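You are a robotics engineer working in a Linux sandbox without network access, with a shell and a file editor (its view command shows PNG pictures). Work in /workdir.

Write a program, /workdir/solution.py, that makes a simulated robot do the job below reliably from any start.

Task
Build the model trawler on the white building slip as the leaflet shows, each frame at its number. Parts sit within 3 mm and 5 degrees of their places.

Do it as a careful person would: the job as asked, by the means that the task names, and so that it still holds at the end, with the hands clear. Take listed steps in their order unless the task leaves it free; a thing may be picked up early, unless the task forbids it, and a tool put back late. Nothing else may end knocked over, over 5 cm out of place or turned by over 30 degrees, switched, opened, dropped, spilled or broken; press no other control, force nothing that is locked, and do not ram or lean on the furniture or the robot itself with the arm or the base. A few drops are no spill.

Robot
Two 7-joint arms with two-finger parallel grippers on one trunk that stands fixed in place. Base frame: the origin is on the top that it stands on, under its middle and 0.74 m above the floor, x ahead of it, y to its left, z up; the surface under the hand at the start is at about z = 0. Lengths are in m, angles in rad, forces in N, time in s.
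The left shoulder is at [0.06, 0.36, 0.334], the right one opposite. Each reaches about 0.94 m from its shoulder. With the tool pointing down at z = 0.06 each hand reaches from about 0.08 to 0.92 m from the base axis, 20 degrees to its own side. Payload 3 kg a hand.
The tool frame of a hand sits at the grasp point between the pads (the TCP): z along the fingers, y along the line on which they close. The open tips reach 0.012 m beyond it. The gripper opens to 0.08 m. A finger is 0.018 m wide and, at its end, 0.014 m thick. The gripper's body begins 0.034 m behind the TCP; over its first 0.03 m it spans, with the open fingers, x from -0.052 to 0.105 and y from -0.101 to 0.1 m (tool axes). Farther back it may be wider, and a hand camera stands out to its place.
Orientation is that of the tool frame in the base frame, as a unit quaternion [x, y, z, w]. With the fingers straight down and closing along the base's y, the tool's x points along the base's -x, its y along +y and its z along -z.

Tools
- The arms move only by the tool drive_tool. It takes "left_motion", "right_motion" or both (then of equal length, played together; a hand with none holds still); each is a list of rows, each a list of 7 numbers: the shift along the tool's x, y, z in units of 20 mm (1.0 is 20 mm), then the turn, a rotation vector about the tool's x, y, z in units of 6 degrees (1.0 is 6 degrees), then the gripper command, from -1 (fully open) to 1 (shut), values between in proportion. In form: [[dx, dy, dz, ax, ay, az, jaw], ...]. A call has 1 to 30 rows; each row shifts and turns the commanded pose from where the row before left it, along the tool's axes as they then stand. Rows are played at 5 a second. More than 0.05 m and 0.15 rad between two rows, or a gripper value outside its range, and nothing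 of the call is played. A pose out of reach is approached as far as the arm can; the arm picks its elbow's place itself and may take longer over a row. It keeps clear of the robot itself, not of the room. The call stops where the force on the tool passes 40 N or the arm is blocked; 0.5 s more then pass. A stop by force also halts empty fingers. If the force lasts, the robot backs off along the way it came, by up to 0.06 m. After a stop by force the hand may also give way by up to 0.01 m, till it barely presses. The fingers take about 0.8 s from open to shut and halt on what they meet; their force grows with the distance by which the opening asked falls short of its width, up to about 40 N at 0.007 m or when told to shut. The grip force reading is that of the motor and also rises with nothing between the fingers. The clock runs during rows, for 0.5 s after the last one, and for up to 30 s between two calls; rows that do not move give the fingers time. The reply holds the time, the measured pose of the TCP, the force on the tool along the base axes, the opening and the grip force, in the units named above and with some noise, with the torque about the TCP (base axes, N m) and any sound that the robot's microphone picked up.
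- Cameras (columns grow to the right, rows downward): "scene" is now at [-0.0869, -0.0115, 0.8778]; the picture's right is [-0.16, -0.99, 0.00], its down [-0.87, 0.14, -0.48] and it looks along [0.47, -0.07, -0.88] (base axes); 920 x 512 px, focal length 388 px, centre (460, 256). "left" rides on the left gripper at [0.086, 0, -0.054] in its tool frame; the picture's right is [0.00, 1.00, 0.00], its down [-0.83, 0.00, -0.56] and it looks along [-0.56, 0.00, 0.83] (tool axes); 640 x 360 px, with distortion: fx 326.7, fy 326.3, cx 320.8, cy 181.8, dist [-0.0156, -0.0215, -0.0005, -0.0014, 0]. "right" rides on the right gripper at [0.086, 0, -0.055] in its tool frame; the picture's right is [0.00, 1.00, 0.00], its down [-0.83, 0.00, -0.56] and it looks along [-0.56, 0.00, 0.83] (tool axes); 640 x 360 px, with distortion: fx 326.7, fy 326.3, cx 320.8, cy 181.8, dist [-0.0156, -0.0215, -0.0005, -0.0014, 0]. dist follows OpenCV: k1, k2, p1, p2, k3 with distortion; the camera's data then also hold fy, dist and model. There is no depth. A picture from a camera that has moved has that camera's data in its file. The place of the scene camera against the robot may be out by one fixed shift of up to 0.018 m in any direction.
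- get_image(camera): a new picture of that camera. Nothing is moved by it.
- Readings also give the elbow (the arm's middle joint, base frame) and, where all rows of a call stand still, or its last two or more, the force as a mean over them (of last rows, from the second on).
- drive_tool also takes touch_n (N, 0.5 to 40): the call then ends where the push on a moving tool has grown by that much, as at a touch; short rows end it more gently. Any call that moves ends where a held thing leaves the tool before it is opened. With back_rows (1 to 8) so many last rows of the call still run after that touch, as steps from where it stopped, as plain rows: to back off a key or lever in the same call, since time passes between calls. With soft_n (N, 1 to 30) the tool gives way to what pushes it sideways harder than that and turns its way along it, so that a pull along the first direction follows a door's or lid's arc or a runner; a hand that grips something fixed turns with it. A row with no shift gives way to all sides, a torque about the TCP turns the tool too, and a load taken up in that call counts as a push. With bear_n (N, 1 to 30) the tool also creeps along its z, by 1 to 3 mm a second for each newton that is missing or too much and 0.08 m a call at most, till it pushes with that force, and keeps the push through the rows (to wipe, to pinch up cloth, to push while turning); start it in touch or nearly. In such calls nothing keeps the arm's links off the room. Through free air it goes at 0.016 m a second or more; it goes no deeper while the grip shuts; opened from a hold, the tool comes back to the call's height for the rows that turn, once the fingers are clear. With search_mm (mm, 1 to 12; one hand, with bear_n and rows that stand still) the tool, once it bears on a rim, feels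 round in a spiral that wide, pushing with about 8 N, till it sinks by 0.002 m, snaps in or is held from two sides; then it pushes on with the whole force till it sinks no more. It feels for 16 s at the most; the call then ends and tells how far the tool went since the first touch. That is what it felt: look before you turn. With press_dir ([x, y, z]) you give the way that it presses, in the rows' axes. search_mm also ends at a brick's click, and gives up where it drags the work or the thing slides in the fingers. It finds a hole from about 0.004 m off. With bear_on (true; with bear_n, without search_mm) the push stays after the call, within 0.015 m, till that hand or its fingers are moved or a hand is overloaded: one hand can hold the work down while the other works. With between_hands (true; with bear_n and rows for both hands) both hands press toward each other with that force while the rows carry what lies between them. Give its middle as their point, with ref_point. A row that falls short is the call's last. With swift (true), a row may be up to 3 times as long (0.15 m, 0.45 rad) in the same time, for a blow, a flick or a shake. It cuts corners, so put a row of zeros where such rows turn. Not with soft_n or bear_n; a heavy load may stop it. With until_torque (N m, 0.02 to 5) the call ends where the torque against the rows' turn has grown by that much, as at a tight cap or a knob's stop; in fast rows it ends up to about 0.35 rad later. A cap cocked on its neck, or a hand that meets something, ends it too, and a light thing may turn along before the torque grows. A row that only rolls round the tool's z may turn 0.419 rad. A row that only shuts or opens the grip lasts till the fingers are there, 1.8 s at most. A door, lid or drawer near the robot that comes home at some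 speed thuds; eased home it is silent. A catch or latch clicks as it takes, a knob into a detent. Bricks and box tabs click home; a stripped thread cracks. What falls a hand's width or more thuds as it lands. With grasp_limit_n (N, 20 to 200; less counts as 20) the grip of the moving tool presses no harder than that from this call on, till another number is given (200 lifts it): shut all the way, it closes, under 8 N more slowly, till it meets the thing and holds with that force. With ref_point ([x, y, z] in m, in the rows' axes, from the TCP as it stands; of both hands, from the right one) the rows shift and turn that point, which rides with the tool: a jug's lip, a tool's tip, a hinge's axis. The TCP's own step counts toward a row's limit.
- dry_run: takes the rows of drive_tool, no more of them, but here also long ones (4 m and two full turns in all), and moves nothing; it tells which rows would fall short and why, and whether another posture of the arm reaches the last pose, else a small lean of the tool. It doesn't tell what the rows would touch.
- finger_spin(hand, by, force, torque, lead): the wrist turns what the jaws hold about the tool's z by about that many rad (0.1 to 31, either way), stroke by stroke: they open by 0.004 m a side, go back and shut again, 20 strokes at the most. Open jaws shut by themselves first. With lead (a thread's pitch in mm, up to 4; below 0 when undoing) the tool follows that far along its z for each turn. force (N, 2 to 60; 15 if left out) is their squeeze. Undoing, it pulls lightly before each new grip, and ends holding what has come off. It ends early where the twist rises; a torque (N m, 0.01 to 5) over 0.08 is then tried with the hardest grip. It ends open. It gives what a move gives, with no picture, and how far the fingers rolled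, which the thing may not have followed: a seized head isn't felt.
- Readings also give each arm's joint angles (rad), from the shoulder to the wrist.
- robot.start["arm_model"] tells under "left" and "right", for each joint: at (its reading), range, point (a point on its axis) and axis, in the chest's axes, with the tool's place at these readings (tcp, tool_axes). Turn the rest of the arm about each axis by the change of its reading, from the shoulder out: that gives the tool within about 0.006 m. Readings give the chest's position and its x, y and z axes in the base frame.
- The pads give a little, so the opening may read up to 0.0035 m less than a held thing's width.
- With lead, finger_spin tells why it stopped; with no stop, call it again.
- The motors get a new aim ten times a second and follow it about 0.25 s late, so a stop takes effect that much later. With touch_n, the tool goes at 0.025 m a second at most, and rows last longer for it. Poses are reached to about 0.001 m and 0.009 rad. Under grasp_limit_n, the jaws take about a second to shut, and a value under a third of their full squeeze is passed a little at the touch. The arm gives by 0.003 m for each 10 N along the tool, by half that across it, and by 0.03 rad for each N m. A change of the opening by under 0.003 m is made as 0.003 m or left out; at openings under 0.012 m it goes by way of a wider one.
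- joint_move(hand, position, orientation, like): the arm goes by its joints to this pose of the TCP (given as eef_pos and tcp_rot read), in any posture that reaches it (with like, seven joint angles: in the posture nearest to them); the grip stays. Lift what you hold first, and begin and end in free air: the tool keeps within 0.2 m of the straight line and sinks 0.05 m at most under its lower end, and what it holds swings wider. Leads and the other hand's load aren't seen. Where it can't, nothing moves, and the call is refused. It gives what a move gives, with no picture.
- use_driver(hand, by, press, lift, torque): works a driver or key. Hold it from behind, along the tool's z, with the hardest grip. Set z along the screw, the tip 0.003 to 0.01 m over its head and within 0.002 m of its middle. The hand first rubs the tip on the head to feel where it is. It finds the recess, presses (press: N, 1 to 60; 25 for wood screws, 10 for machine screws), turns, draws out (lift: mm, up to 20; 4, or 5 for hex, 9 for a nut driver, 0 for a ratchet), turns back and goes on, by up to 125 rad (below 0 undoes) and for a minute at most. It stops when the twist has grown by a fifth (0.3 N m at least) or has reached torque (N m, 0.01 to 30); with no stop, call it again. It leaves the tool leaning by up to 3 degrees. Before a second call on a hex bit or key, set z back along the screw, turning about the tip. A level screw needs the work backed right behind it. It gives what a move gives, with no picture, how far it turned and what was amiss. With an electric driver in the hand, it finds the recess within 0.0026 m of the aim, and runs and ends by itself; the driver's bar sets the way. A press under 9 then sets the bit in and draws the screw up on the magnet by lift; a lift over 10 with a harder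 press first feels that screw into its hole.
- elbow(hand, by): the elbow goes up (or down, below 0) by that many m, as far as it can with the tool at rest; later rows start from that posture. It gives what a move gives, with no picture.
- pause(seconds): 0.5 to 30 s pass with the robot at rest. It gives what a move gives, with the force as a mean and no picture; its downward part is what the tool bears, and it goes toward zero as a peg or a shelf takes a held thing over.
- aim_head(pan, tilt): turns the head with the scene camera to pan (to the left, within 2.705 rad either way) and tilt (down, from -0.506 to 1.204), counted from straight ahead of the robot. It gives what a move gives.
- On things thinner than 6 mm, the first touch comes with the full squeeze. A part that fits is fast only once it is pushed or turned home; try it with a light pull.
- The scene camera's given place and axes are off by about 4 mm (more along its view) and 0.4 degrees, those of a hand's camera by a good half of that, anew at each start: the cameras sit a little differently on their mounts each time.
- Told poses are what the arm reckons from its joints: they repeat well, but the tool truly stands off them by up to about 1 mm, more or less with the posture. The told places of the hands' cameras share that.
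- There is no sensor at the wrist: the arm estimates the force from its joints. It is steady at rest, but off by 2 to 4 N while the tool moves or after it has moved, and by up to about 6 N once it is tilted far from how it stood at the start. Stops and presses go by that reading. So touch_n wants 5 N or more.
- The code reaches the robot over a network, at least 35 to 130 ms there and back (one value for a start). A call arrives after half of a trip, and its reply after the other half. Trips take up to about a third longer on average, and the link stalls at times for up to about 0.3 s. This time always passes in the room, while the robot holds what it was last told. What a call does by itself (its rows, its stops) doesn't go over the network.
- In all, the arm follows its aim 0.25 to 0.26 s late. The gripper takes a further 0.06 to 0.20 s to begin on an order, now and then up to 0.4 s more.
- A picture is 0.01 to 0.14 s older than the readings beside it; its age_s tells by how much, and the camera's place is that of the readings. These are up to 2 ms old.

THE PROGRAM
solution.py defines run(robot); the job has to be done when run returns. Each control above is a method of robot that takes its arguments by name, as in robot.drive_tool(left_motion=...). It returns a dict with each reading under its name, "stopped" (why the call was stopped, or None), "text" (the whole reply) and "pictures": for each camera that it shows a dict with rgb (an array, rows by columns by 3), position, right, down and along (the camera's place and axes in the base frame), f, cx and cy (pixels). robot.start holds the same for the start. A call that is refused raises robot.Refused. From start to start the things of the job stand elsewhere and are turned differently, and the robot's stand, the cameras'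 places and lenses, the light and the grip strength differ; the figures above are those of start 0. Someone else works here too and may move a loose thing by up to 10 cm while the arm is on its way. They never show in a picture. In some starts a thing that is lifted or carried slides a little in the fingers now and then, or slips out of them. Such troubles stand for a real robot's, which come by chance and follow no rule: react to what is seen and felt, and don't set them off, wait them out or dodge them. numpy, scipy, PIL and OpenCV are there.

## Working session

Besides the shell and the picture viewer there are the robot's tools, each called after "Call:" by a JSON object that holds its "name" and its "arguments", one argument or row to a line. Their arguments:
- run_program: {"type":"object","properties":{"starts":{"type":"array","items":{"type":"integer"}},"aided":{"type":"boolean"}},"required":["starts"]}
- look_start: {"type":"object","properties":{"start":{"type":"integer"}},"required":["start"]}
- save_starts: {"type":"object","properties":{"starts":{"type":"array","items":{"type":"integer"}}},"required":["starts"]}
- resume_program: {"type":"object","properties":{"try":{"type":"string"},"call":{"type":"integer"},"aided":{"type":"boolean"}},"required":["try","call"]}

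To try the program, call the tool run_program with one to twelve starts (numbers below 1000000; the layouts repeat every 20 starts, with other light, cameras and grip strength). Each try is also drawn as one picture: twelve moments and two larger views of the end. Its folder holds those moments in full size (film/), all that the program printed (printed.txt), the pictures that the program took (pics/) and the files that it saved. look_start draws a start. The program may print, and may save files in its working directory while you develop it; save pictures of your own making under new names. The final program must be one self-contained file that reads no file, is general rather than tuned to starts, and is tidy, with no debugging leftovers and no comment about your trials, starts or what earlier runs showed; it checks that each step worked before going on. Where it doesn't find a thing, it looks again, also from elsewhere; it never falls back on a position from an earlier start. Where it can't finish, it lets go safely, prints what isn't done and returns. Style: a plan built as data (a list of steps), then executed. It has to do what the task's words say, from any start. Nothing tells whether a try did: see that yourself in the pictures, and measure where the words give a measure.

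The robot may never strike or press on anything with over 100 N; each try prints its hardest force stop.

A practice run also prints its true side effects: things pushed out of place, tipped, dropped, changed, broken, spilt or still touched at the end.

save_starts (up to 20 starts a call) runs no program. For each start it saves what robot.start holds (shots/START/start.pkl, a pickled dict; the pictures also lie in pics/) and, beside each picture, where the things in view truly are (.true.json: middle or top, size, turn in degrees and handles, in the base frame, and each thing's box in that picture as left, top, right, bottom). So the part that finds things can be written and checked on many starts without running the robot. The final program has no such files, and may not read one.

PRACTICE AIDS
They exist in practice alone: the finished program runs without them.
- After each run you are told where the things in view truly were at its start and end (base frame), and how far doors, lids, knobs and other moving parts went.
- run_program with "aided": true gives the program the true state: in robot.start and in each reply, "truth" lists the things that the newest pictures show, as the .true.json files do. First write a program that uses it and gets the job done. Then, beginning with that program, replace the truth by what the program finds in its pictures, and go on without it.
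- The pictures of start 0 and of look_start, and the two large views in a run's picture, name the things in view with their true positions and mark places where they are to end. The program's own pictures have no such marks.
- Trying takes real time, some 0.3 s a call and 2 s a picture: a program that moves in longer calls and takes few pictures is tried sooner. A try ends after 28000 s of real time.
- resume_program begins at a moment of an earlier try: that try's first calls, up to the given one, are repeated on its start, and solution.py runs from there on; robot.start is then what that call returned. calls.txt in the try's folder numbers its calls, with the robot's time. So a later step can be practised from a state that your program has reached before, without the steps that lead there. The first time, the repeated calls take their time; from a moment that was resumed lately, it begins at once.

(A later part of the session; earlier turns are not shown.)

```bash
cd /workdir/dev && cat src/90_plan.py src/75_choice.py
```

```text
# ---------------------------------------------------------------- the plan

@dataclass
class Step:
    stage: int  # steps of one stage may be done in any order
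    title: str
    action: object
    arguments: tuple = ()
    tries: int = 3


def find_missing(site):
    for part in site.parts:
        if not part.sure:
            site.locate(part)


def clear_hands(site):
    set_down(site)
    for hand in sorted(site.hands, key=lambda h: h.at_home):
        site.park(hand)


def make_plan(site):
    plan = [Step(0, "survey the table", Site.survey), Step(1, "find all parts", find_missing)]
    for stage, parts in enumerate(site.kit, 2):
        plan += [Step(stage, f"seat the {part.name}", install, (part,), 12) for part in parts]
    return plan + [Step(plan[-1].stage + 1, "inspect the boat", inspect_boat, tries=6)]


def carry_out(site, plan):
    """Works through the steps till one runs out of tries; returns those that are not done."""
    plan = list(plan)
    while plan and plan[0].tries:
        step = plan.pop(0)
        step.tries -= 1
        try:
            step.action(site, *step.arguments)
        except Trouble as trouble:
            print(f"{step.title}: {trouble}")
            site.in_doubt = True
            peers = sum(other.stage == step.stage for other in plan)
            plan.insert(peers if isinstance(trouble, Blocked) else 0, step)
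    return plan


def run(robot):
    site = Site(robot)
    undone = carry_out(site, make_plan(site))
    undone += carry_out(site, [Step(0, "take the hands away", clear_hands)])
    print("Not done: " + "; ".join(step.title for step in undone) if undone else "The trawler is built.")
# --------------------------------------------------------- choosing a grasp

# How much wider than the part the fingers open, the margin that they then keep from things, and the cost of that.
PICK_SPARES = ((26, 3, 0), (18, 2, 0.3), (12, 1, 0.6), (8, 0, 0.9), (4, -1, 3))
PUT_SPARES = ((40, 6, 0), (24, 3, 0), (16, 2, 0), (12, 1, 0.3), (9, 0, 0.6), (3.5, -1, 1.5))


def finger_room(relief, way, width, spares, slack=0):
    """The cost of tightness along a way of tool poses, and the widest opening for which the gripper has room there."""
    body = np.vstack(apply_each(way, BODY_POINTS))
    if way[0, 2, 2] < 0 and relief.room(body, 2) >= 3:
        for spare, margin, cost in spares:
            opening = min(width + spare, WIDE_OPEN)
            if relief.room(apply_each(way, finger_points(opening)), margin).min() > 0.5 - slack:
                return cost + 0.6 * (relief.room(body, 12) < 8) + 0.8 * (relief.room(body, 6) < 3), opening
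    return np.inf, 0


def lead_in(tool, by=25):
    """The pose from which the fingers come down to a grasp, along their pads."""
    return shifted(tool, by * unit(EZ - tool[2, 1] * tool[:3, 1]))


def clears_part(part, grasp, opening):
    """Whether the gripper gets to the grasp, and shuts there, without meeting the part elsewhere."""
    tool, skin = part.pose @ grasp.approach, part.shape.skin
    way = [tool, lead_in(tool, 12)] + [shifted(lead_in(tool), rise * EZ) for rise in (0, 15, 35)]
    return (room_by_gripper(apply(inv(grasp.tool), skin), grasp.width + 2) > 0
            and all(room_by_gripper(apply(inv(T) @ part.pose, skin), min(opening, WIDE_OPEN)) > 1 for T in way))


def hold_room(relief, part, grasp):
    """Like finger_room for a fallen part, under which the fingers may reach; the relief is that of all else."""
    tool, slack = part.pose @ grasp.approach, 1.5 * grasp.grounded
    if relief.room(apply(tool, finger_points(grasp.width + 2)), -1) < -slack:
        return np.inf, 0
    spares = (spare for spare in PICK_SPARES if clears_part(part, grasp, grasp.width + spare[0]))
    return finger_room(relief, np.array([tool, lead_in(tool)]), grasp.width, spares, slack)


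def rise_over(relief, tools, points):
    """How far the points (tool axes) have to rise from each tool pose to be free to travel."""
    return np.maximum(HEADROOM + 2 - relief.room(apply_each(tools, points), 12), 20)


def hovering(site, tool, points, least=0.0):
    """The tool pose raised till the points (tool axes) are free to travel."""
    return shifted(tool, max(rise_over(site.airspace(), tool[None], points)[0], least) * EZ)


def reach_cost(hand, relief, tools, starts, wanted):
    """The arm's strain at each wanted tool pose and at the pose from which it goes there."""
    costs = np.full(len(tools), np.inf)
    if wanted.any():
        first, strain = hand.arm.solve(starts[wanted])
        second, more = hand.arm.solve(tools[wanted], first)
        for postures in (first, second):
            reached, _, joints = hand.arm.forward(postures)
            strain[relief.room_for_arm(reached, joints).min(0) < 5] = np.inf
        costs[wanted] = strain + more
    return costs


def access(site, part, at, grasps, spares):
    """The cost of each grasp for each hand with the part at that pose, and the openings that have room there."""
    relief, others, air = site.relief(part, extra=[Thing(part.shape, at)]), site.relief(part), site.airspace(part)
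    tools = at @ np.reshape([grasp.approach for grasp in grasps], (-1, 4, 4))
    rooms = [finger_room(relief, tool[None], grasp.width, spares) if grasp.askew is None
             else hold_room(others, part, grasp) for grasp, tool in zip(grasps, tools)]
    costs, openings = np.reshape(rooms, (-1, 2)).T
    rises = np.maximum(rise_over(air, tools, finger_points(30)), rise_over(air, at[None], part.shape.outline))
    starts = shifted(tools, rises[:, None] * EZ)
    return costs + [reach_cost(hand, relief, tools, starts, np.isfinite(costs)) for hand in site.hands], openings


def pick_costs(site, part, grasps):
    """The cost of picking the part up by hand and grasp, and the openings; a grasp costs more each time it is tried."""
    costs, openings = access(site, part, part.pose, grasps, PICK_SPARES)
    costs += [grasp.cost + 0.7 * sum((np.abs(grasp.approach - T) < (0.3, 0.3, 0.3, 10)).all() for T in part.tried)
              for grasp in grasps]
    return costs + [[0.4 * hand.at_home] for hand in site.hands], openings


def put_costs(site, part, grasps):
    """The cost of seating the part by hand, way round and grasp, and the openings for letting go."""
    ways = [replace(grasp, tool=pose(R=rot(EZ, angle)) @ grasp.tool) for angle in part.twins for grasp in grasps]
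    costs, openings = access(site, part, site.hull @ part.seat, ways, PUT_SPARES)
    if part.onto:   # held across the hull, a part that slides in the fingers cannot tip it
        costs += [0.8 * abs(way.tool[0, 1]) for way in ways]
    return costs.reshape(2, len(part.twins), -1), openings.reshape(len(part.twins), -1)


def is_covered(site, part):
    """Whether another part reaches over this one, so that it would be lifted along."""
    own, others = (Relief(things).grown[0] for things in ([part], set(site.things(part)) & set(site.parts)))
    return cv2.erode(np.uint8((own > 0) & (others > own + 2)), np.ones((3, 3))).any()


def plan_pick(site, part):
    """Hand, grasp and opening for picking the part up: to seat it, else to hand it over, else to lay it elsewhere."""
    if is_covered(site, part):
        return None
    costs, openings = pick_costs(site, part, part.grasps)
    for h, i in cheapest(costs + put_costs(site, part, part.grasps)[0].min(1)):
        return site.hands[h], part.grasps[i], openings[i]
    for grasps in (part.grasps + holds(part), holds(part, SKEWS)):
        costs, openings = pick_costs(site, part, grasps)
        for h, i, *_ in plan_handovers(site, part, grasps, costs) or cheapest(costs):
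            return site.hands[h], grasps[i], openings[i]
    return None


def can_sweep(relief, points, shifts, margin, least_room):
    """Whether the points have room all the way to each of a row of shifts."""
    return np.minimum.accumulate(relief.room(points + shifts[:, None], margin)) > least_room


def open_holds(site, part):
    """The gripper's points at the plainest holds that a hand could take if the part lay free."""
    grasps = [g for g in holds(part, depths=DEPTHS[:1], tilts=(0, 12, 25, 40)) if clears_part(part, g, g.width + 12)]
    tools = part.pose @ np.reshape([grasp.tool for grasp in grasps], (-1, 4, 4))
    strain = np.min([reach_cost(hand, site.relief(), tools, tools, tools[:, 2, 2] < 0) for hand in site.hands], 0)
    return [np.vstack([apply(tool, BODY_POINTS) - 4.5 * EZ, apply(tool, finger_points(grasp.width + 8)[::2])])
            for grasp, tool in itertools.compress(zip(grasps, tools), strain < np.inf)]


def push_lines(site, part):
    """Rows of shifts along which the part can slide, about square to its sides, with how much each would free it."""
    relief, grippers = site.relief(part), open_holds(site, part)
    skin, rim = apply(part.pose, part.shape.skin), apply(part.pose, part.shape.outline[::2])
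    loose = skin[relief.room(skin[:, None], -1) > -2]
    axes = [unit(axis * (1, 1, 0)) for axis in part.pose[:3, :3].T if abs(axis[2]) < 0.8]
    for axis, sign, turn in itertools.product(axes, (1, -1), either_way(0, 3, 8, 16, 30)):
        shifts = np.arange(0, 121, 2.5)[:, None] * (rot(EZ, turn) @ axis) * sign
        lengths, moved = np.linalg.norm(shifts, axis=1), rim + shifts[:, None]
        choices = (lengths > 3) * sum(relief.room(points + shifts[:, None], margin) > -1.5
                                      for points in grippers for margin in (0, 4))
        crowding = sum((relief.heights(moved, margin) > rim[:, 2].min() + 5).mean(1) for margin in (5, 15, 30))
        overhang = (relief.heights(moved) < BOARD_TOP / 2).mean(1)
        costs = 8 / (4 + choices) + crowding + overhang + lengths / (400 - 7 * abs(turn))
        possible = (lengths > 3) & can_sweep(relief, loose, shifts, -1, -2.5)
        yield shifts, (costs[0] - gaussian_filter1d(costs, 1.5)) * possible


def behind(relief, part, shifts):
    """Tool poses from which the shut fingers push the part low down, towards its balance."""
    own, gripper, way = Relief([part]), gripper_points(0), unit(shifts[-1])
    balance, skin = apply(part.pose, part.shape.balance), apply(part.pose, part.shape.skin)
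    lane = skin[np.abs((skin - balance) @ np.cross(way, EZ)) < 10]
    rear = lane[lane @ way < (lane @ way).min() + 6]
    start = (balance + ((rear[0] - balance) @ way - 70) * way) * (1, 1, 0) + rear[:, 2].min() * EZ
    for yaw, pitch in itertools.product(range(0, 360, 15), (0, 20, 35, -15)):
        points = gripper @ tool_down(yaw, pitch).T
        place = start - points[:, 2].min() * EZ
        place += shifts[max(can_sweep(own, place + points[::2], shifts, 2, -0.1).sum() - 1, 0)]
        rise = max(-relief.room(place + points, 2), 0)
        if rise < np.ptp(rear[:, 2]) - 2:
            yield pose(place + (rise + 0.7) * EZ, tool_down(yaw, pitch))


def plan_push(site, part):
    """Hand, tool pose and shift for pushing the part to where it lies freer."""
    relief, gripper, options = site.relief(part), gripper_points(0), []
    for shifts, gains in push_lines(site, part):
        for tool in behind(relief, part, shifts) if gains.max() > 0.1 else []:
            within_reach = gains * can_sweep(relief, apply(tool, gripper), shifts, 2, 0)
            if within_reach.max() > 0.1:
                edgeways = 1 - np.abs(unit(shifts[-1]) @ tool[:3, :2]).max()
                options.append((edgeways - within_reach.max(), tool, shifts[within_reach.argmax()]))
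    if options:
        costs, tools, shifts = map(np.array, zip(*options))
        starts = shifted(tools, rise_over(site.airspace(), tools, gripper)[:, None] * EZ)
        for h, i in cheapest(costs + [reach_cost(hand, relief, tools, starts, costs < np.inf) for hand in site.hands]):
            return site.hands[h], tools[i], shifts[i]
    raise Blocked(f"no hand can get at the {part.name}")


def plan_put(site, hand):
    """Settles which way round the held part goes in; returns the opening for letting go, or None if it cannot."""
    part = hand.load
    costs, openings = put_costs(site, part, [Grasp(inv(hand.held), hand.width, 0)])
    for twin, _ in cheapest(costs[site.hands.index(hand)]):
        hand.hold(part, hand.held @ pose(R=rot(EZ, -part.twins[twin])), hand.width)
        return openings[twin, 0]
    return None


MEETING = np.array([380.0, 0, 270])
STAND_OFF = pose((0, 0, -65))   # from where a hand reaches for a part that the other one holds
RELAY_SPARE = 20.0


def room_between(holds, grasps):
    """How far two grippers on one part stay apart, for each hold of the giver and each grasp of the taker."""
    def one_way(these, those):
        clouds = np.array([apply(g.tool, gripper_points(g.width + RELAY_SPARE)) for g in those], np.float32)
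        return np.array([room_by_gripper(apply(inv(g.tool), clouds), g.width) for g in these])

    return np.minimum(one_way(holds, grasps), one_way(grasps, holds).T)


def plan_meeting(site, giver, hold, grasp):
    """The pose of the part at which the two hands meet most easily, and the strain there."""
    relief = site.airspace()
    mine, yours = hold.tool[:3, 2], grasp.tool[:3, 2]
    across = turn_onto(unit(yours - mine), giver.side * EY)
    R = np.array([rot(EZ, yaw) @ rot(EX, bank) @ rot(EY, roll) @ across
                  for yaw in (0, -30, 30) for bank in (0, -15, 15) for roll in range(0, 360, 20)])
    places = poses(MEETING - R @ (hold.tool + grasp.tool)[:3, 3] / 2, R)
    costs = np.where((R @ (mine + yours))[:, 2] < 0.1, 0, np.inf)
    for hand, tools in ((giver, places @ hold.tool), (giver.other, places @ grasp.tool)):
        costs += reach_cost(hand, relief, tools, tools @ STAND_OFF, np.isfinite(costs))
    return places[costs.argmin()], costs.min()


def plan_handovers(site, part, holds, hold_costs):
    """Handovers, the best first: the numbers of the giver and of its hold, the taker's grasp and the part's pose."""
    grasp_costs = put_costs(site, part, part.grasps)[0].min(1) + [grasp.cost for grasp in part.grasps]
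    rows, columns = ([i for i, in cheapest(costs.min(0), 80)] for costs in (hold_costs, grasp_costs))
    if not rows or not columns:
        return []
    room = room_between([holds[i] for i in rows], [part.grasps[j] for j in columns])
    crowding = np.where(room > 3, 12 / np.maximum(room, 3), np.inf)
    costs, options = hold_costs[:, rows, None] + grasp_costs[::-1, None, columns] + crowding, []
    for h, i, j in cheapest(costs, 16):
        grasp = part.grasps[columns[j]]
        place, strain = plan_meeting(site, site.hands[h], holds[rows[i]], grasp)
        options.append((costs[h, i, j] + strain, (h, rows[i], grasp, place)))
    return [plan for cost, plan in sorted(options, key=lambda option: option[0]) if cost < np.inf]


def plan_rest(site, hand):
    """The tool pose at which the held part rests on a free spot of the board, or as close over it as can be."""
    part, relief = hand.load, site.relief()
    spots = apply(site.board.pose, list(itertools.product(range(-330, 331, 30), range(-150, 151, 30), [0])))
    steady = min((rest[2] for rest in part.rests), key=lambda v: round(hand.held[2, :3] @ v, 1) - 0.5 * v[2])
    levels = [turn_onto(part.pose[:3, :3] @ steady, EZ) @ hand.pose[:3, :3], DOWN]
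    tools = np.concatenate([poses(spots, rot(EZ, yaw) @ level) for level in levels for yaw in range(0, 360, 45)])
    outline = apply(hand.held, part.shape.outline[::2])
    tools[:, 2, 3] -= relief.room(apply_each(tools, np.vstack([outline, gripper_points(hand.width + 16)])), 4)
    load = apply_each(tools, outline)
    costs = (load[..., 2].min(1) - BOARD_TOP) / 3 + np.repeat((0, 2), len(tools) // 2)
    costs += np.maximum(-hand.side * tools[:, 1, 3], 0) / 150
    costs += sum(1.0 * (relief.heights(load, margin).max(1) > BOARD_TOP + 2) for margin in (5, 12, 20, 30, 45, 65))
    costs[relief.heights(load).min(1) < BOARD_TOP / 2] = np.inf
    starts = shifted(tools, rise_over(site.airspace(), tools, hand.points)[:, None] * EZ)
    for i in cheapest(costs + reach_cost(hand, relief, tools, starts, np.isfinite(costs))):
        return tools[i]
    raise Trouble(f"there is no free spot for the {part.name}")
```

```bash
cd /workdir && cat dev/sl.sh; grep -n "mast" runs/038_start414/log.txt | head -20; sed -n '/STEP.*mast/,$p' runs/038_start414/log.txt | cut -c1-220 | head -150
```

```text
#!/bin/bash
# short log: sl.sh run [from] [to]
tr -s ' ' < /workdir/runs/$1/log.txt | awk -v a=${2:-0} -v b=${3:-99999} '{c=substr($1,2)+0} c>=a&&c<=b' | grep -v " [jd] [lr] \|check_board\|FIT slip\|FIT hull\|RELAY\|examine" | awk '/ grip /{g=$0;next} {if(g)print g; g=""; print}' | sed 's/TRUE keel.*//; s/\[ /[/g; s/ \]/]/g' | cut -c1-${4:-170}
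47:#30 t44 IDENT mast 1.7s s0.54 m0.84 n242 [ 486.9 -275.    72.4] yaw 3.0 tilt 0.0 | s0.52 m0.84 n241 [ 486.8 -275.    72.4] yaw 76.1 tilt 0.0 | s0.51 m0.83 n243 [ 486.9 -275.    72.5] yaw 164.8 tilt 0.0
635:#394 t657 === STEP mast
636:#394 t657 PLAN mast [ 486.9 -275.    72.4] yaw 3.0 tilt 0.0 right at [0. 0. 8.] x [ 0.5  -0.87  0.  ] z [ 0.  0. -1.] w 9 cost 1.20   open 35.0
640:#398 t665 SNAP 61 right reach_for  TRUE mast d[-0.1 -0.  -0.9] yaw -90.0 tilt 0 TRUE keel d[-1.   0.4 -0.1] yaw -90.0 tilt 0
641:#398 t665   FIT mast s0.68 m0.90 n140 d [ 0.34 -0.45 -0.02 -0.04  0.13 -0.42] [ 487.4 -275.4   55.9] yaw -0.4 tilt 0.1
656:#412 t686 SNAP 62 right seat  TRUE mast d[ 0.3  1.2 -0.6] yaw -122.0 tilt 0 TRUE keel d[-1.   0.4 -0.1] yaw -90.0 tilt 0
664:#416 t692 SNAP 63 left inspect_load  TRUE mast d[ 0.3  1.2 -0.6] yaw -122.0 tilt 0 TRUE keel d[-1.   0.4 -0.1] yaw -90.0 tilt 0
665:#417 t692 SNAP 64 right inspect_load  TRUE mast d[ 0.3  1.2 -0.6] yaw -122.0 tilt 0 TRUE keel d[-1.   0.4 -0.1] yaw -90.0 tilt 0
680:#421 t700 SNAP 65 right seat  TRUE mast d[ 0.1 -2.4  2.1] yaw -123.0 tilt 1 TRUE keel d[-0.4  0.9  0.5] yaw -90.0 tilt 0
717:#453 t736 SNAP 66 right seat  TRUE mast d[ 186.1   39.7 -129.7] yaw -1.0 tilt 90 TRUE keel d[ 0.7 -0.2  0.4] yaw -90.0 tilt 2
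721:#453 t736   FIT mast s0.10 m0.04 n134 d [ 0.63 -0.28 -0.29  0.74  1.32 -0.04] [362.3 -63.7 134.3] yaw -0.0 tilt 1.5
725:#456 t739 SNAP 67 right confirm  TRUE mast d[ 181.3   39.4 -129.6] yaw -1.0 tilt 90 TRUE keel d[-0.3 -0.5  0.5] yaw -90.0 tilt 2
727:#458 t742 SNAP 68 right confirm  TRUE mast d[ 181.3   39.4 -129.6] yaw -1.0 tilt 90 TRUE keel d[-0.3 -0.5  0.5] yaw -90.0 tilt 2
731:#458 t742   FIT mast s0.13 m0.06 n208 d [-0.27 -0.37 -0.3   1.28 -0.69 -0.02] [361.5 -64.  134.3] yaw -0.0 tilt 1.5
733:#458 t742 !!TROUBLE the mast does not sit in its place
734:#458 t742 === STEP mast
736:#460 t745 SNAP 69 right check_board  TRUE mast d[ 181.3   39.6 -129.6] yaw -1.0 tilt 90 TRUE keel d[-0.7 -0.3  0.4] yaw -90.0 tilt 2
738:#462 t748 SNAP 70 right check_board  TRUE mast d[ 181.3   39.6 -129.6] yaw -1.0 tilt 90 TRUE keel d[-0.7 -0.3  0.4] yaw -90.0 tilt 2
746:#464 t752 SNAP 71 right view_upright  TRUE mast d[ 181.3   39.6 -129.6] yaw -1.0 tilt 90 TRUE keel d[-0.7 -0.6  0.3] yaw -90.0 tilt 2
748:#466 t754 SNAP 72 right view_upright  TRUE mast d[ 181.3   39.6 -129.6] yaw -1.0 tilt 90 TRUE keel d[-0.7 -0.6  0.3] yaw -90.0 tilt 2
#394 t657 === STEP mast
#394 t657 PLAN mast [ 486.9 -275.    72.4] yaw 3.0 tilt 0.0 right at [0. 0. 8.] x [ 0.5  -0.87  0.  ] z [ 0.  0. -1.] w 9 cost 1.20   open 35.0
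#395 t662   j r [421.7 -87.3 152.7] err [ 0.2 -0.   0.1] [ 0.1 -0.1 -0. ] F [-0.4  0.  -1.5] w79.2 
#396 t664   j r [ 486.9 -275.   134.4] err [-0.1  0.4  0.2] [-0.1  0.1 -0.2] F [ 2.3 -0.3 -0.9] w79.2 
#397 t665   grip (np.float64(35.0),) 35.1 0.1 F [ 2.2  0.1 -1.3]
#398 t665 SNAP 61 right reach_for  TRUE mast d[-0.1 -0.  -0.9] yaw -90.0 tilt 0 TRUE keel d[-1.   0.4 -0.1] yaw -90.0 tilt 0
#398 t665   FIT mast s0.68 m0.90 n140 d [ 0.34 -0.45 -0.02 -0.04  0.13 -0.42] [ 487.4 -275.4   55.9] yaw -0.4 tilt 0.1
#399 t668   dT r [ 487.3 -275.4   80.4] err [-0.1  0.1 -0.1] [-0.1 -0.1  0.3] F [-1.8 -0.7 -1.5] w35.1 
#400 t670   grip (np.float64(31.5),) 32.1 0.1 F [-0.2 -0.1 -1.9]
#401 t671   grip (np.float64(28.0),) 27.9 0.0 F [-0.3 -0.3 -1.9]
#402 t672   grip (np.float64(24.5),) 24.0 0.0 F [-0.3 -0.5 -1.8]
#403 t674   grip (np.float64(21.0),) 21.0 0.2 F [-0.2 -0.5 -2.1]
#404 t675   grip (np.float64(17.5),) 18.0 0.0 F [-0.3 -0.5 -2. ]
#405 t676   grip (np.float64(14.0),) 14.1 0.1 F [-0.2 -0.6 -1.7]
#406 t678   grip (np.float64(10.5),) 9.9 0.1 F [-0.2 -0.4 -1.7]
#407 t679   grip (np.float64(7.0),) 8.7 1.6 F [-0.5 -0.4 -1.8]
#408 t680   grip (np.float64(3.5),) 7.8 22.1 F [-1.1  0.2 -2. ]
#409 t681   grip (0,) 7.8 21.9 F [-1.   0.3 -2. ]
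#410 t683   d r [ 487.3 -275.4  145.9] err [ 0.2 -0.2  0.5] [-0.1 -0.1 -0.2] F [ 0.1 -0.5 -2.4] w7.8 
#410 t683 PLAN_PUT 49.0
#411 t686   j r [358.6 -63.2 197.4] err [-0.8  0.3 -0.3] [ 0.1 -0.1  0.4] F [-1.5  0.4 -1.2] w7.8 
#412 t686 SNAP 62 right seat  TRUE mast d[ 0.3  1.2 -0.6] yaw -122.0 tilt 0 TRUE keel d[-1.   0.4 -0.1] yaw -90.0 tilt 0
#412 t686   LOAD 1 s0.52 m0.90 n106 merit 0.49 off 0.7 d [ 0.48  0.34 -0.09] [ 0.03 -0.15  0.  ]
#412 t686   LOAD 1 s0.63 m0.93 n108 merit 0.61 off 3.4 d [ 0.47  1.2  -0.66] [ 0.06 -2.63  0.  ]
#412 t686 SITS_AS_GRIPPED False
#412 t686 >> inspect_load
#413 t689   j l [379.9 193.6 400.9] err [-0.2 -0.  -0.3] [-0.  -0.1  0.1] F [ 0.5  0.5 -0.4] w50.4 
#414 t691   j l [530.3  36.6 342.5] err [ 0.4  0.1 -0.5] [ 0.1  0.  -0.2] F [-0.4  0.1  0.3] w50.4 
#415 t692   grip (80.0,) 80.1 0.0 F [-0.4 -0.1  0.6]
#416 t692 SNAP 63 left inspect_load  TRUE mast d[ 0.3  1.2 -0.6] yaw -122.0 tilt 0 TRUE keel d[-1.   0.4 -0.1] yaw -90.0 tilt 0
#417 t692 SNAP 64 right inspect_load  TRUE mast d[ 0.3  1.2 -0.6] yaw -122.0 tilt 0 TRUE keel d[-1.   0.4 -0.1] yaw -90.0 tilt 0
#417 t692   FIT hull s0.56 m0.64 n1289 d [ 0.21 -0.27 -0.    0.    0.   -0.03] [357.1  49.8  26.1] yaw -90.0 tilt 0.1
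#417 t692   FIT hull s0.61 m0.64 n1295 d [ 0.44 -0.14 -0.01  0.   -0.   -0.28] [357.2  49.6  26.1] yaw -90.3 tilt 0.1
#417 t692   FIT hull s0.53 m0.79 n1162 d [-0.    0.28  0.    0.    0.    0.03] [356.7  39.9  10. ] yaw 90.0 tilt 0.1
#417 t692   FIT hull s0.57 m0.71 n1157 d [8.43 0.41 0.   0.   0.   0.12] [356.6  48.3  10. ] yaw 90.1 tilt 0.1
#417 t692   LOAD 2 s0.45 m0.91 n126 merit 0.43 off 2.4 d [ 0.61  1.41 -0.01] [ 0.15 -1.06 -0.48]
#417 t692   LOAD 2 s0.56 m0.92 n145 merit 0.54 off 4.8 d [ 0.62  3.1  -2.28] [ 0.73 -1.02 -0.43]
#417 t692 MEASURE_LOAD True
#417 t692   FIT slip s0.74 m0.87 n303 d [ 0.41 -0.2  -0.04 -0.    0.    0.  ] [357.1  49.7  26. ] yaw -90.0 tilt 0.1
#417 t692   FIT hull s0.56 m0.59 n1136 d [ 0.   -0.05 -0.01 -0.22 -0.01 -0.07] [357.1  49.6  26. ] yaw -90.1 tilt 0.5
#417 t692   FIT fore deck s0.68 m0.88 n591 d [ 0.05  0.11 -0.01 -0.   -0.02 -0.06] [357.2  49.6  26. ] yaw -90.1 tilt 0.5
#417 t692 PLAN_PUT 49.0
#418 t697   j l [379.9 193.6 400.4] err [0.1 0.3 0.4] [-0.   0.  -0.2] F [ 0.2 -1.3 -1.3] w80.1 
#419 t699   j l [329.7 350.1 638.9] err [0.1 0.5 0.4] [0.  0.  0.3] F [ 1.4 -0.2 -0.9] w80.1 
#420 t700   j r [358.5 -65.9 203.6] err [-0.   0.1  0.1] [ 0.2 -0.1  0.1] F [-1.3 -1.  -2.2] w7.8 
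#421 t700 SNAP 65 right seat  TRUE mast d[ 0.1 -2.4  2.1] yaw -123.0 tilt 1 TRUE keel d[-0.4  0.9  0.5] yaw -90.0 tilt 0
#421 t700   FIT slip s0.89 m0.93 n147 d [ 0.32 -0.15 -0.01  0.    0.01  0.02] [357.2  49.7  26.1] yaw -90.0 tilt 0.1
#421 t700   FIT hull s0.86 m0.91 n413 d [ 0.    0.05  0.02  0.01 -0.01 -0.09] [357.2  49.7  26.1] yaw -90.1 tilt 0.5
#421 t700   FIT fore deck s0.85 m0.91 n358 d [ 0.04  0.16 -0.02 -0.01 -0.02 -0.08] [357.4  49.7  26.1] yaw -90.2 tilt 0.5
#422 t702   dT r [358.8 -65.8 182.5] err [-0.4 -0.2 -0.3] [ 0.2 -0.1  0.3] F [ 1.1 -0.5 -1.6] w7.8 
#423 t704   dT r [358.6 -65.8 160. ] err [-0.1  0.5 14.9] [ 0.2 -0.1  0.3] F [ 0.6 -0.7 -1. ] w7.8 ght hand): the force on the tool changed by as muc
#424 t705   d r [358.8 -66.5 176.9] err [-0.1 -0.4 -0.4] [ 0.1  0.  -0.4] F [-1.   0.4 -2.5] w7.8 
#425 t706   dT r [358.6 -66.5 160. ] err [ 0.4 -0.2 14.8] [ 0.1  0.  -0.4] F [-0.6 -0.8 -1.1] w7.8 ght hand): the force on the tool changed by as muc
#426 t707   d r [359.4 -66.2 176.8] err [-0.6 -0.6  0. ] [-0.5  0.3  0.1] F [-0.9  0.8 -0.8] w7.8 
#427 t708   dT r [359.2 -66.2 160. ] err [-0.   0.1 14.8] [-0.4  0.   0.1] F [-1.  -1.4 -1.2] w7.8 ght hand): the force on the tool changed by as muc
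#428 t709   d r [359.4 -65.5 176.8] err [-0.5 -0.6 -0.2] [0.  0.3 0.1] F [-1.5  0.  -1.2] w7.8 
#429 t710   dT r [359.2 -65.5 160. ] err [ 0.1  0.1 14.8] [0.  0.3 0.1] F [0.8 0.5 0. ] w7.8 ght hand): the force on the tool changed by as muc
#430 t711   d r [358.8 -65.1 176.8] err [-0.4 -0.9 -0.2] [ 0.3 -0.2  0.2] F [ 1.   0.2 -1.2] w7.8 
#431 t712   dT r [358.6 -65.1 160. ] err [-0.1  0.1 14.4] [ 0.2 -0.2  0.2] F [ 1.   0.1 -1.7] w7.8 ght hand): the force on the tool changed by as muc
#432 t714   d r [358.1 -65.4 176.4] err [-0.  -0.4 -0.1] [ 0.1  0.3 -0.4] F [-0.6 -1.6 -4.3] w7.8 
#433 t715   dT r [358.  -65.5 160. ] err [ 0.3  0.1 14.3] [ 0.1  0.2 -0.4] F [ 0.2  0.  -1.7] w7.8 ght hand): the force on the tool changed by as muc
#434 t716   d r [358.1 -66.1 176.3] err [-0.3 -0.6  0.5] [-0.3 -0.4  0.1] F [-0.3 -0.7 -2.2] w7.8 
#435 t717   dT r [358.  -66.2 160. ] err [-0.1 -0.2 14.5] [-0.3 -0.4  0.1] F [ 0.2  1.1 -1.1] w7.8 ght hand): the force on the tool changed by as muc
#436 t718   d r [358.8 -67.2 176.5] err [-0.7 -0.2 -0.6] [0.  0.3 0.2] F [-0.5  1.  -2.3] w7.8 
#437 t719   dT r [358.6 -67.2 160. ] err [-0.   0.2 14. ] [0.  0.3 0.2] F [-0.3 -1.6  0.9] w7.8 ght hand): the force on the tool changed by as muc
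#438 t720   d r [359.6 -66.9 176. ] err [0.  0.2 0. ] [0.  0.3 0.2] F [-0.2  0.9 -4.9] w7.8 
#439 t721   dT r [359.4 -66.9 160. ] err [ 0.4  0.2 14. ] [0.  0.3 0.2] F [-0.4 -1.4 -0.2] w7.8 ght hand): the force on the tool changed by as muc
#440 t722   d r [360.1 -66.2 176. ] err [-0.4 -0.4 -0.1] [ 0.2 -0.2 -0.4] F [ 0.8  0.9 -2.4] w7.8 
#441 t723   dT r [359.9 -66.3 160. ] err [ 0.3  0.1 14.1] [ 0.2 -0.2 -0.4] F [-0.2 -1.1 -0.6] w7.8 ght hand): the force on the tool changed by as muc
#442 t724   d r [360.1 -65.4 176.1] err [-0.2 -0.5 -0.1] [-0.1 -0.1 -0.1] F [ 0.7 -0.4 -0.8] w7.8 
#443 t726   dT r [360.  -65.4 160. ] err [ 0.1 -0.4 13.1] [-0.2  0.  -0.1] F [-0.4 -1.1 -1.9] w7.8 ght hand): the force on the tool changed by as muc
#444 t726   d r [359.6 -64.7 175.1] err [ 0.2 -0.2  0.6] [-0.2  0.  -0.1] F [ 0.  -2.  -2.8] w7.8 
#445 t728   dT r [359.4 -64.7 160. ] err [-0.4  0.4 12.9] [-0.2  0.  -0.1] F [-1.5  0.9 -1.5] w7.8 ght hand): the force on the tool changed by as muc
#446 t729   d r [358.7 -64.4 174.9] err [0.4 0.  0.9] [ 0.3  0.1 -0.1] F [-0.7  0.9 -1.7] w7.8 
#447 t730   dT r [358.6 -64.4 160. ] err [ 0.6  0.4 12.9] [ 0.3  0.2 -0.1] F [-1.5 -3.3 -2. ] w7.8 ght hand): the force on the tool changed by as muc
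#448 t731   d r [357.9 -64.7 174.9] err [-0.1 -0.8  0.7] [-0.1 -0.1  0.4] F [ 0.7 -1.7 -2.5] w7.8 
#449 t732   dT r [357.8 -64.7 160. ] err [-0.1 -0.2  0.5] [-0.1 -0.1  0.4] F [-0.6 -2.1 -1.4] w7.8 
#449 t732 INSERT True
#449 t732 >> let_go
#450 t733   d r [357.3 -64.9 161.8] err [-0.4 -0.3 -0.2] [0.1 0.1 0.4] F [-0.8 -0.5 -1.6] w7.8 
#451 t734   grip (np.float64(49.0),) 49.5 0.0 F [-0.8 -0.4 -1.5]
#452 t736   d r [357.3 -64.9 196.8] err [-0.7 -0.6  0.3] [0.  0.  0.4] F [-0.5 -0.8 -0.9] w49.5 
#453 t736 SNAP 66 right seat  TRUE mast d[ 186.1   39.7 -129.7] yaw -1.0 tilt 90 TRUE keel d[ 0.7 -0.2  0.4] yaw -90.0 tilt 2
#453 t736   FIT slip s0.91 m0.91 n150 d [-0.01 -0.42  0.02  0.   -0.    0.03] [356.9  50.1  26.1] yaw -90.0 tilt 0.1
#453 t736   FIT hull s0.57 m0.53 n660 d [ 0.    0.09 -0.01 -2.47 -0.01  0.06] [357.   50.1  26.1] yaw -89.9 tilt 2.4
#453 t736   FIT fore deck s0.85 m0.93 n334 d [ 0.15 -0.06 -0.06  0.01 -0.02  0.05] [356.9  49.9  26. ] yaw -89.9 tilt 2.4
#453 t736   FIT mast s0.10 m0.04 n134 d [ 0.63 -0.28 -0.29  0.74  1.32 -0.04] [362.3 -63.7 134.3] yaw -0.0 tilt 1.5
#453 t736 IS_SEATED False
#454 t738   j r [361.7 -69.8 230.7] err [ 0.2 -0.4 -0.1] [-0.  -0.2 -0.2] F [-1.9  0.  -1.4] w49.5 
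#455 t739   grip (80.0,) 80.1 0.1 F [-1.1 -0.8 -1.6]
#456 t739 SNAP 67 right confirm  TRUE mast d[ 181.3   39.4 -129.6] yaw -1.0 tilt 90 TRUE keel d[-0.3 -0.5  0.5] yaw -90.0 tilt 2
#457 t742   j r [355.6 -65.1 230.7] err [ 0.1  0.3 -0.1] [-0.  -0.1 -0.1] F [-0.8 -1.5 -2. ] w80.1 
#458 t742 SNAP 68 right confirm  TRUE mast d[ 181.3   39.4 -129.6] yaw -1.0 tilt 90 TRUE keel d[-0.3 -0.5  0.5] yaw -90.0 tilt 2
#458 t742   FIT slip s0.68 m0.91 n385 d [ 0.16  0.02  0.07  0.   -0.01 -0.01] [357.3  49.9  26.2] yaw -90.0 tilt 0.1
#458 t742   FIT hull s0.51 m0.55 n1378 d [-0.   -0.03 -0.02  0.14  0.    0.08] [357.3  49.9  26.1] yaw -89.9 tilt 2.2
#458 t742   FIT fore deck s0.76 m0.92 n689 d [ 0.08  0.01 -0.07 -0.01 -0.    0.04] [357.3  49.8  26.1] yaw -89.9 tilt 2.2
#458 t742   FIT mast s0.13 m0.06 n208 d [-0.27 -0.37 -0.3   1.28 -0.69 -0.02] [361.5 -64.  134.3] yaw -0.0 tilt 1.5
#458 t742 IS_SEATED False
#458 t742 !!TROUBLE the mast does not sit in its place
#458 t742 === STEP mast
#459 t745   j r [318.3  27.5 192.2] err [-0.3  0.1  0.3] [-0.1 -0.  -0.2] F [-2.3 -0.5 -1.1] w80.1 
#460 t745 SNAP 69 right check_board  TRUE mast d[ 181.3   39.6 -129.6] yaw -1.0 tilt 90 TRUE keel d[-0.7 -0.3  0.4] yaw -90.0 tilt 2
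#461 t748   j r [325.4  82.  192.2] err [ 0.2 -0.5 -0.1] [-0.  -0.2  0. ] F [-1.2 -1.4 -2.2] w80.1 
#462 t748 SNAP 70 right check_board  TRUE mast d[ 181.3   39.6 -129.6] yaw -1.0 tilt 90 TRUE keel d[-0.7 -0.3  0.4] yaw -90.0 tilt 2
#462 t748   FIT hull s0.71 m0.87 n1400 d [-0.09  0.14  0.   -0.   -0.   -0.01] [357.5  50.2  26.1] yaw -90.0 tilt 0.1
#462 t748   FIT hull s0.69 m0.87 n1400 d [-0.25  0.26  0.01 -0.   -0.   -0.05] [357.6  50.3  26.1] yaw -90.0 tilt 0.1
#462 t748   FIT hull s0.71 m0.91 n1265 d [ 0.04 -0.03  0.   -0.   -0.    0.08] [357.   39.9  10. ] yaw 90.1 tilt 0.1
#462 t748   FIT hull s0.73 m0.91 n1263 d [ 0.23  0.06  0.04 -0.   -0.    0.16] [356.9  40.1  10.1] yaw 90.2 tilt 0.1
#462 t748   FIT slip s0.93 m0.95 n673 d [-0.    0.12  0.1   0.   -0.01  0.08] [357.4  50.1  26.2] yaw -89.9 tilt 0.1
#462 t748   FIT hull s0.65 m0.81 n1400 d [-0.02 -0.21  0.04 -0.24  0.02 -0.04] [357.2  50.1  26.2] yaw -90.0 tilt 2.5
#463 t752   j r [334.8  75.2 234.8] err [0.1 0.3 0.2] [-0.  -0.2  0.1] F [-1.4 -0.5 -1.2] w80.1 
#464 t752 SNAP 71 right view_upright  TRUE mast d[ 181.3   39.6 -129.6] yaw -1.0 tilt 90 TRUE keel d[-0.7 -0.6  0.3] yaw -90.0 tilt 2
#465 t754   j r [329.2  32.4 234.8] err [ 0.1  0.5 -0.3] [ 0.3 -0.1  0.1] F [-0.1 -1.  -1.7] w80.1 
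#466 t754 SNAP 72 right view_upright  TRUE mast d[ 181.3   39.6 -129.6] yaw -1.0 tilt 90 TRUE keel d[-0.7 -0.6  0.3] yaw -90.0 tilt 2
#467 t757   j r [369.   15.9 234.8] err [-0.6  0.5 -0.4] [0.  0.1 0.2] F [-0.4 -1.  -2. ] w80.1 
#468 t757 SNAP 73 right view_upright  TRUE mast d[ 181.3   39.6 -129.6] yaw -1.0 tilt 90 TRUE keel d[-0.7 -0.6  0.3] yaw -90.0 tilt 2
#468 t757   FIT slip s0.85 m0.97 n494 d [ 0.24  0.25  0.03  0.01 -0.    0.03] [357.6  49.8  26.1] yaw -90.0 tilt 0.1
#468 t757   FIT hull s0.70 m0.77 n2050 d [-0.   -0.08 -0.07  0.12  0.01  0.05] [357.5  49.8  26.1] yaw -89.9 tilt 2.3
#468 t757 >> right_hull
#469 t760   j r [361.9  99.4 174.9] err [-0.4  0.1 -0.7] [-0.4  0.  -0.2] F [-1.8 -0.4 -1.9] w80.1 
#470 t760   grip (np.float64(64.0),) 63.9 0.0 F [-2.1  0.2 -1.6]
#471 t763   dT r [361.9  99.4 134.9] err [0.3 0.6 0.1] [-0.2  0.  -0.2] F [-0.3 -0.2 -2.4] w63.9 
#472 t764   grip (np.float64(60.5),) 60.0 0.1 F [-0.5 -0.1 -2.5]
#473 t765   grip (np.float64(57.0),) 57.0 0.0 F [-0.2 -0.1 -2.7]
#474 t766   grip (np.float64(53.5),) 54.0 0.0 F [-0.3 -0.3 -2.4]
#475 t768   grip (np.float64(50.0),) 50.1 0.0 F [-0.2 -0.3 -2.5]
#476 t769   grip (np.float64(46.5),) 45.9 0.1 F [-0.3  0.  -2.5]
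#477 t770   grip (np.float64(43.0),) 42.9 0.2 F [-0.2 -0.1 -2.6]
#478 t771   grip (np.float64(39.5),) 39.9 0.1 F [-0.1  0.  -2.5]
#479 t772   grip (np.float64(36.0),) 39.3 20.7 F [-0.5 -0.3 -2.4]
#480 t773   grip (np.float64(32.5),) 39.3 21.0 F [-0.3 -0.4 -2.3]
#481 t774   grip (np.float64(29.0),) 39.3 20.2 F [-0.3 -0.3 -2.4]
#482 t775   grip (np.float64(25.5),) 39.3 20.3 F [ 0.  -0.1 -2.4]
#483 t778   d r [348.9  99.4 134.7] err [ 0.2 -0.6  0.1] [0.1 0.  0. ] F [-0.9  1.1 -2.1] w39.3 
#484 t781   d r [357.8  99.4 135. ] err [ 1.  -0.2  0.1] [ 0.2 -0.2  0.1] F [-3.1  1.7 -1.8] w39.3 
#486 t783   grip (44, np.float64(64.0)) 64.2 0.1 F [-3.   1.7 -1.6]
#487 t785   d r [357.8  99.4 175. ] err [ 0.6 -0.4 -0.3] [ 0.2 -0.2  0.1] F [-1.4  0.8  0.7] w64.2 
#488 t786   j r [357.4  14.4 234.7] err [-0.5 -0.  -0.2] [0.1 0.1 0.1] F [ 0.4 -0.6 -2.6] w64.2 
#489 t787   grip (80.0,) 80.1 0.1 F [ 0.3 -1.  -1.3]
#490 t787 SNAP 74 right view_upright  TRUE mast d[ 181.3   39.6 -129.6] yaw -1.0 tilt 90 TRUE keel d[-0.5 -0.3  0.4] yaw -90.0 tilt 0
#491 t790   j r [323.2  40.7 234.7] err [-0.2  0.3 -0.3] [ 0.2 -0.  -0.1] F [ 1.5  0.7 -2.1] w80.1 
#492 t790 SNAP 75 right view_upright  TRUE mast d[ 181.3   39.6 -129.6] yaw -1.0 tilt 90 TRUE keel d[-0.5 -0.3  0.4] yaw -90.0 tilt 0
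#493 t794   j r [391.6  40.7 234.7] err [-0.5  0.  -0.4] [-0.2 -0.1  0.2] F [ 0.5  1.4 -2.7] w80.1 
#494 t794 SNAP 76 right view_upright  TRUE mast d[ 181.3   39.6 -129.6] yaw -1.0 tilt 90 TRUE keel d[-0.5 -0.3  0.4] yaw -90.0 tilt 0
#494 t794   FIT slip s0.95 m0.93 n549 d [ 0.46 -0.2   0.15 -0.   -0.02  0.08] [357.1  49.6  26.2] yaw -89.9 tilt 0.1
#494 t794   FIT hull s0.69 m0.58 n1999 d [ 0.03 -0.   -0.13 -0.38  0.02 -0.08] [357.1  49.6  26.1] yaw -90.0 tilt 0.3
#495 t797   j r [367.2 -66.7 230.7] err [-0.  -0.2 -0.5] [ 0.4  0.  -0.1] F [ 0.2  0.  -2.1] w80.1 
#496 t797 SNAP 77 right examine  TRUE mast d[ 181.3   39.6 -129.6] yaw -1.0 tilt 90 TRUE keel d[-0.3 -0.1  0.4] yaw -90.0 tilt 0
#497 t800   j r [360.1 -69.7 230.7] err [ 0.2 -0.1 -0.7] [ 0.1  0.1 -0.1] F [-0.7  1.3 -1.5] w80.1 
#498 t800 SNAP 78 right examine  TRUE mast d[ 181.3   39.6 -129.6] yaw -1.0 tilt 90 TRUE keel d[-0.3 -0.1  0.4] yaw -90.0 tilt 0
```

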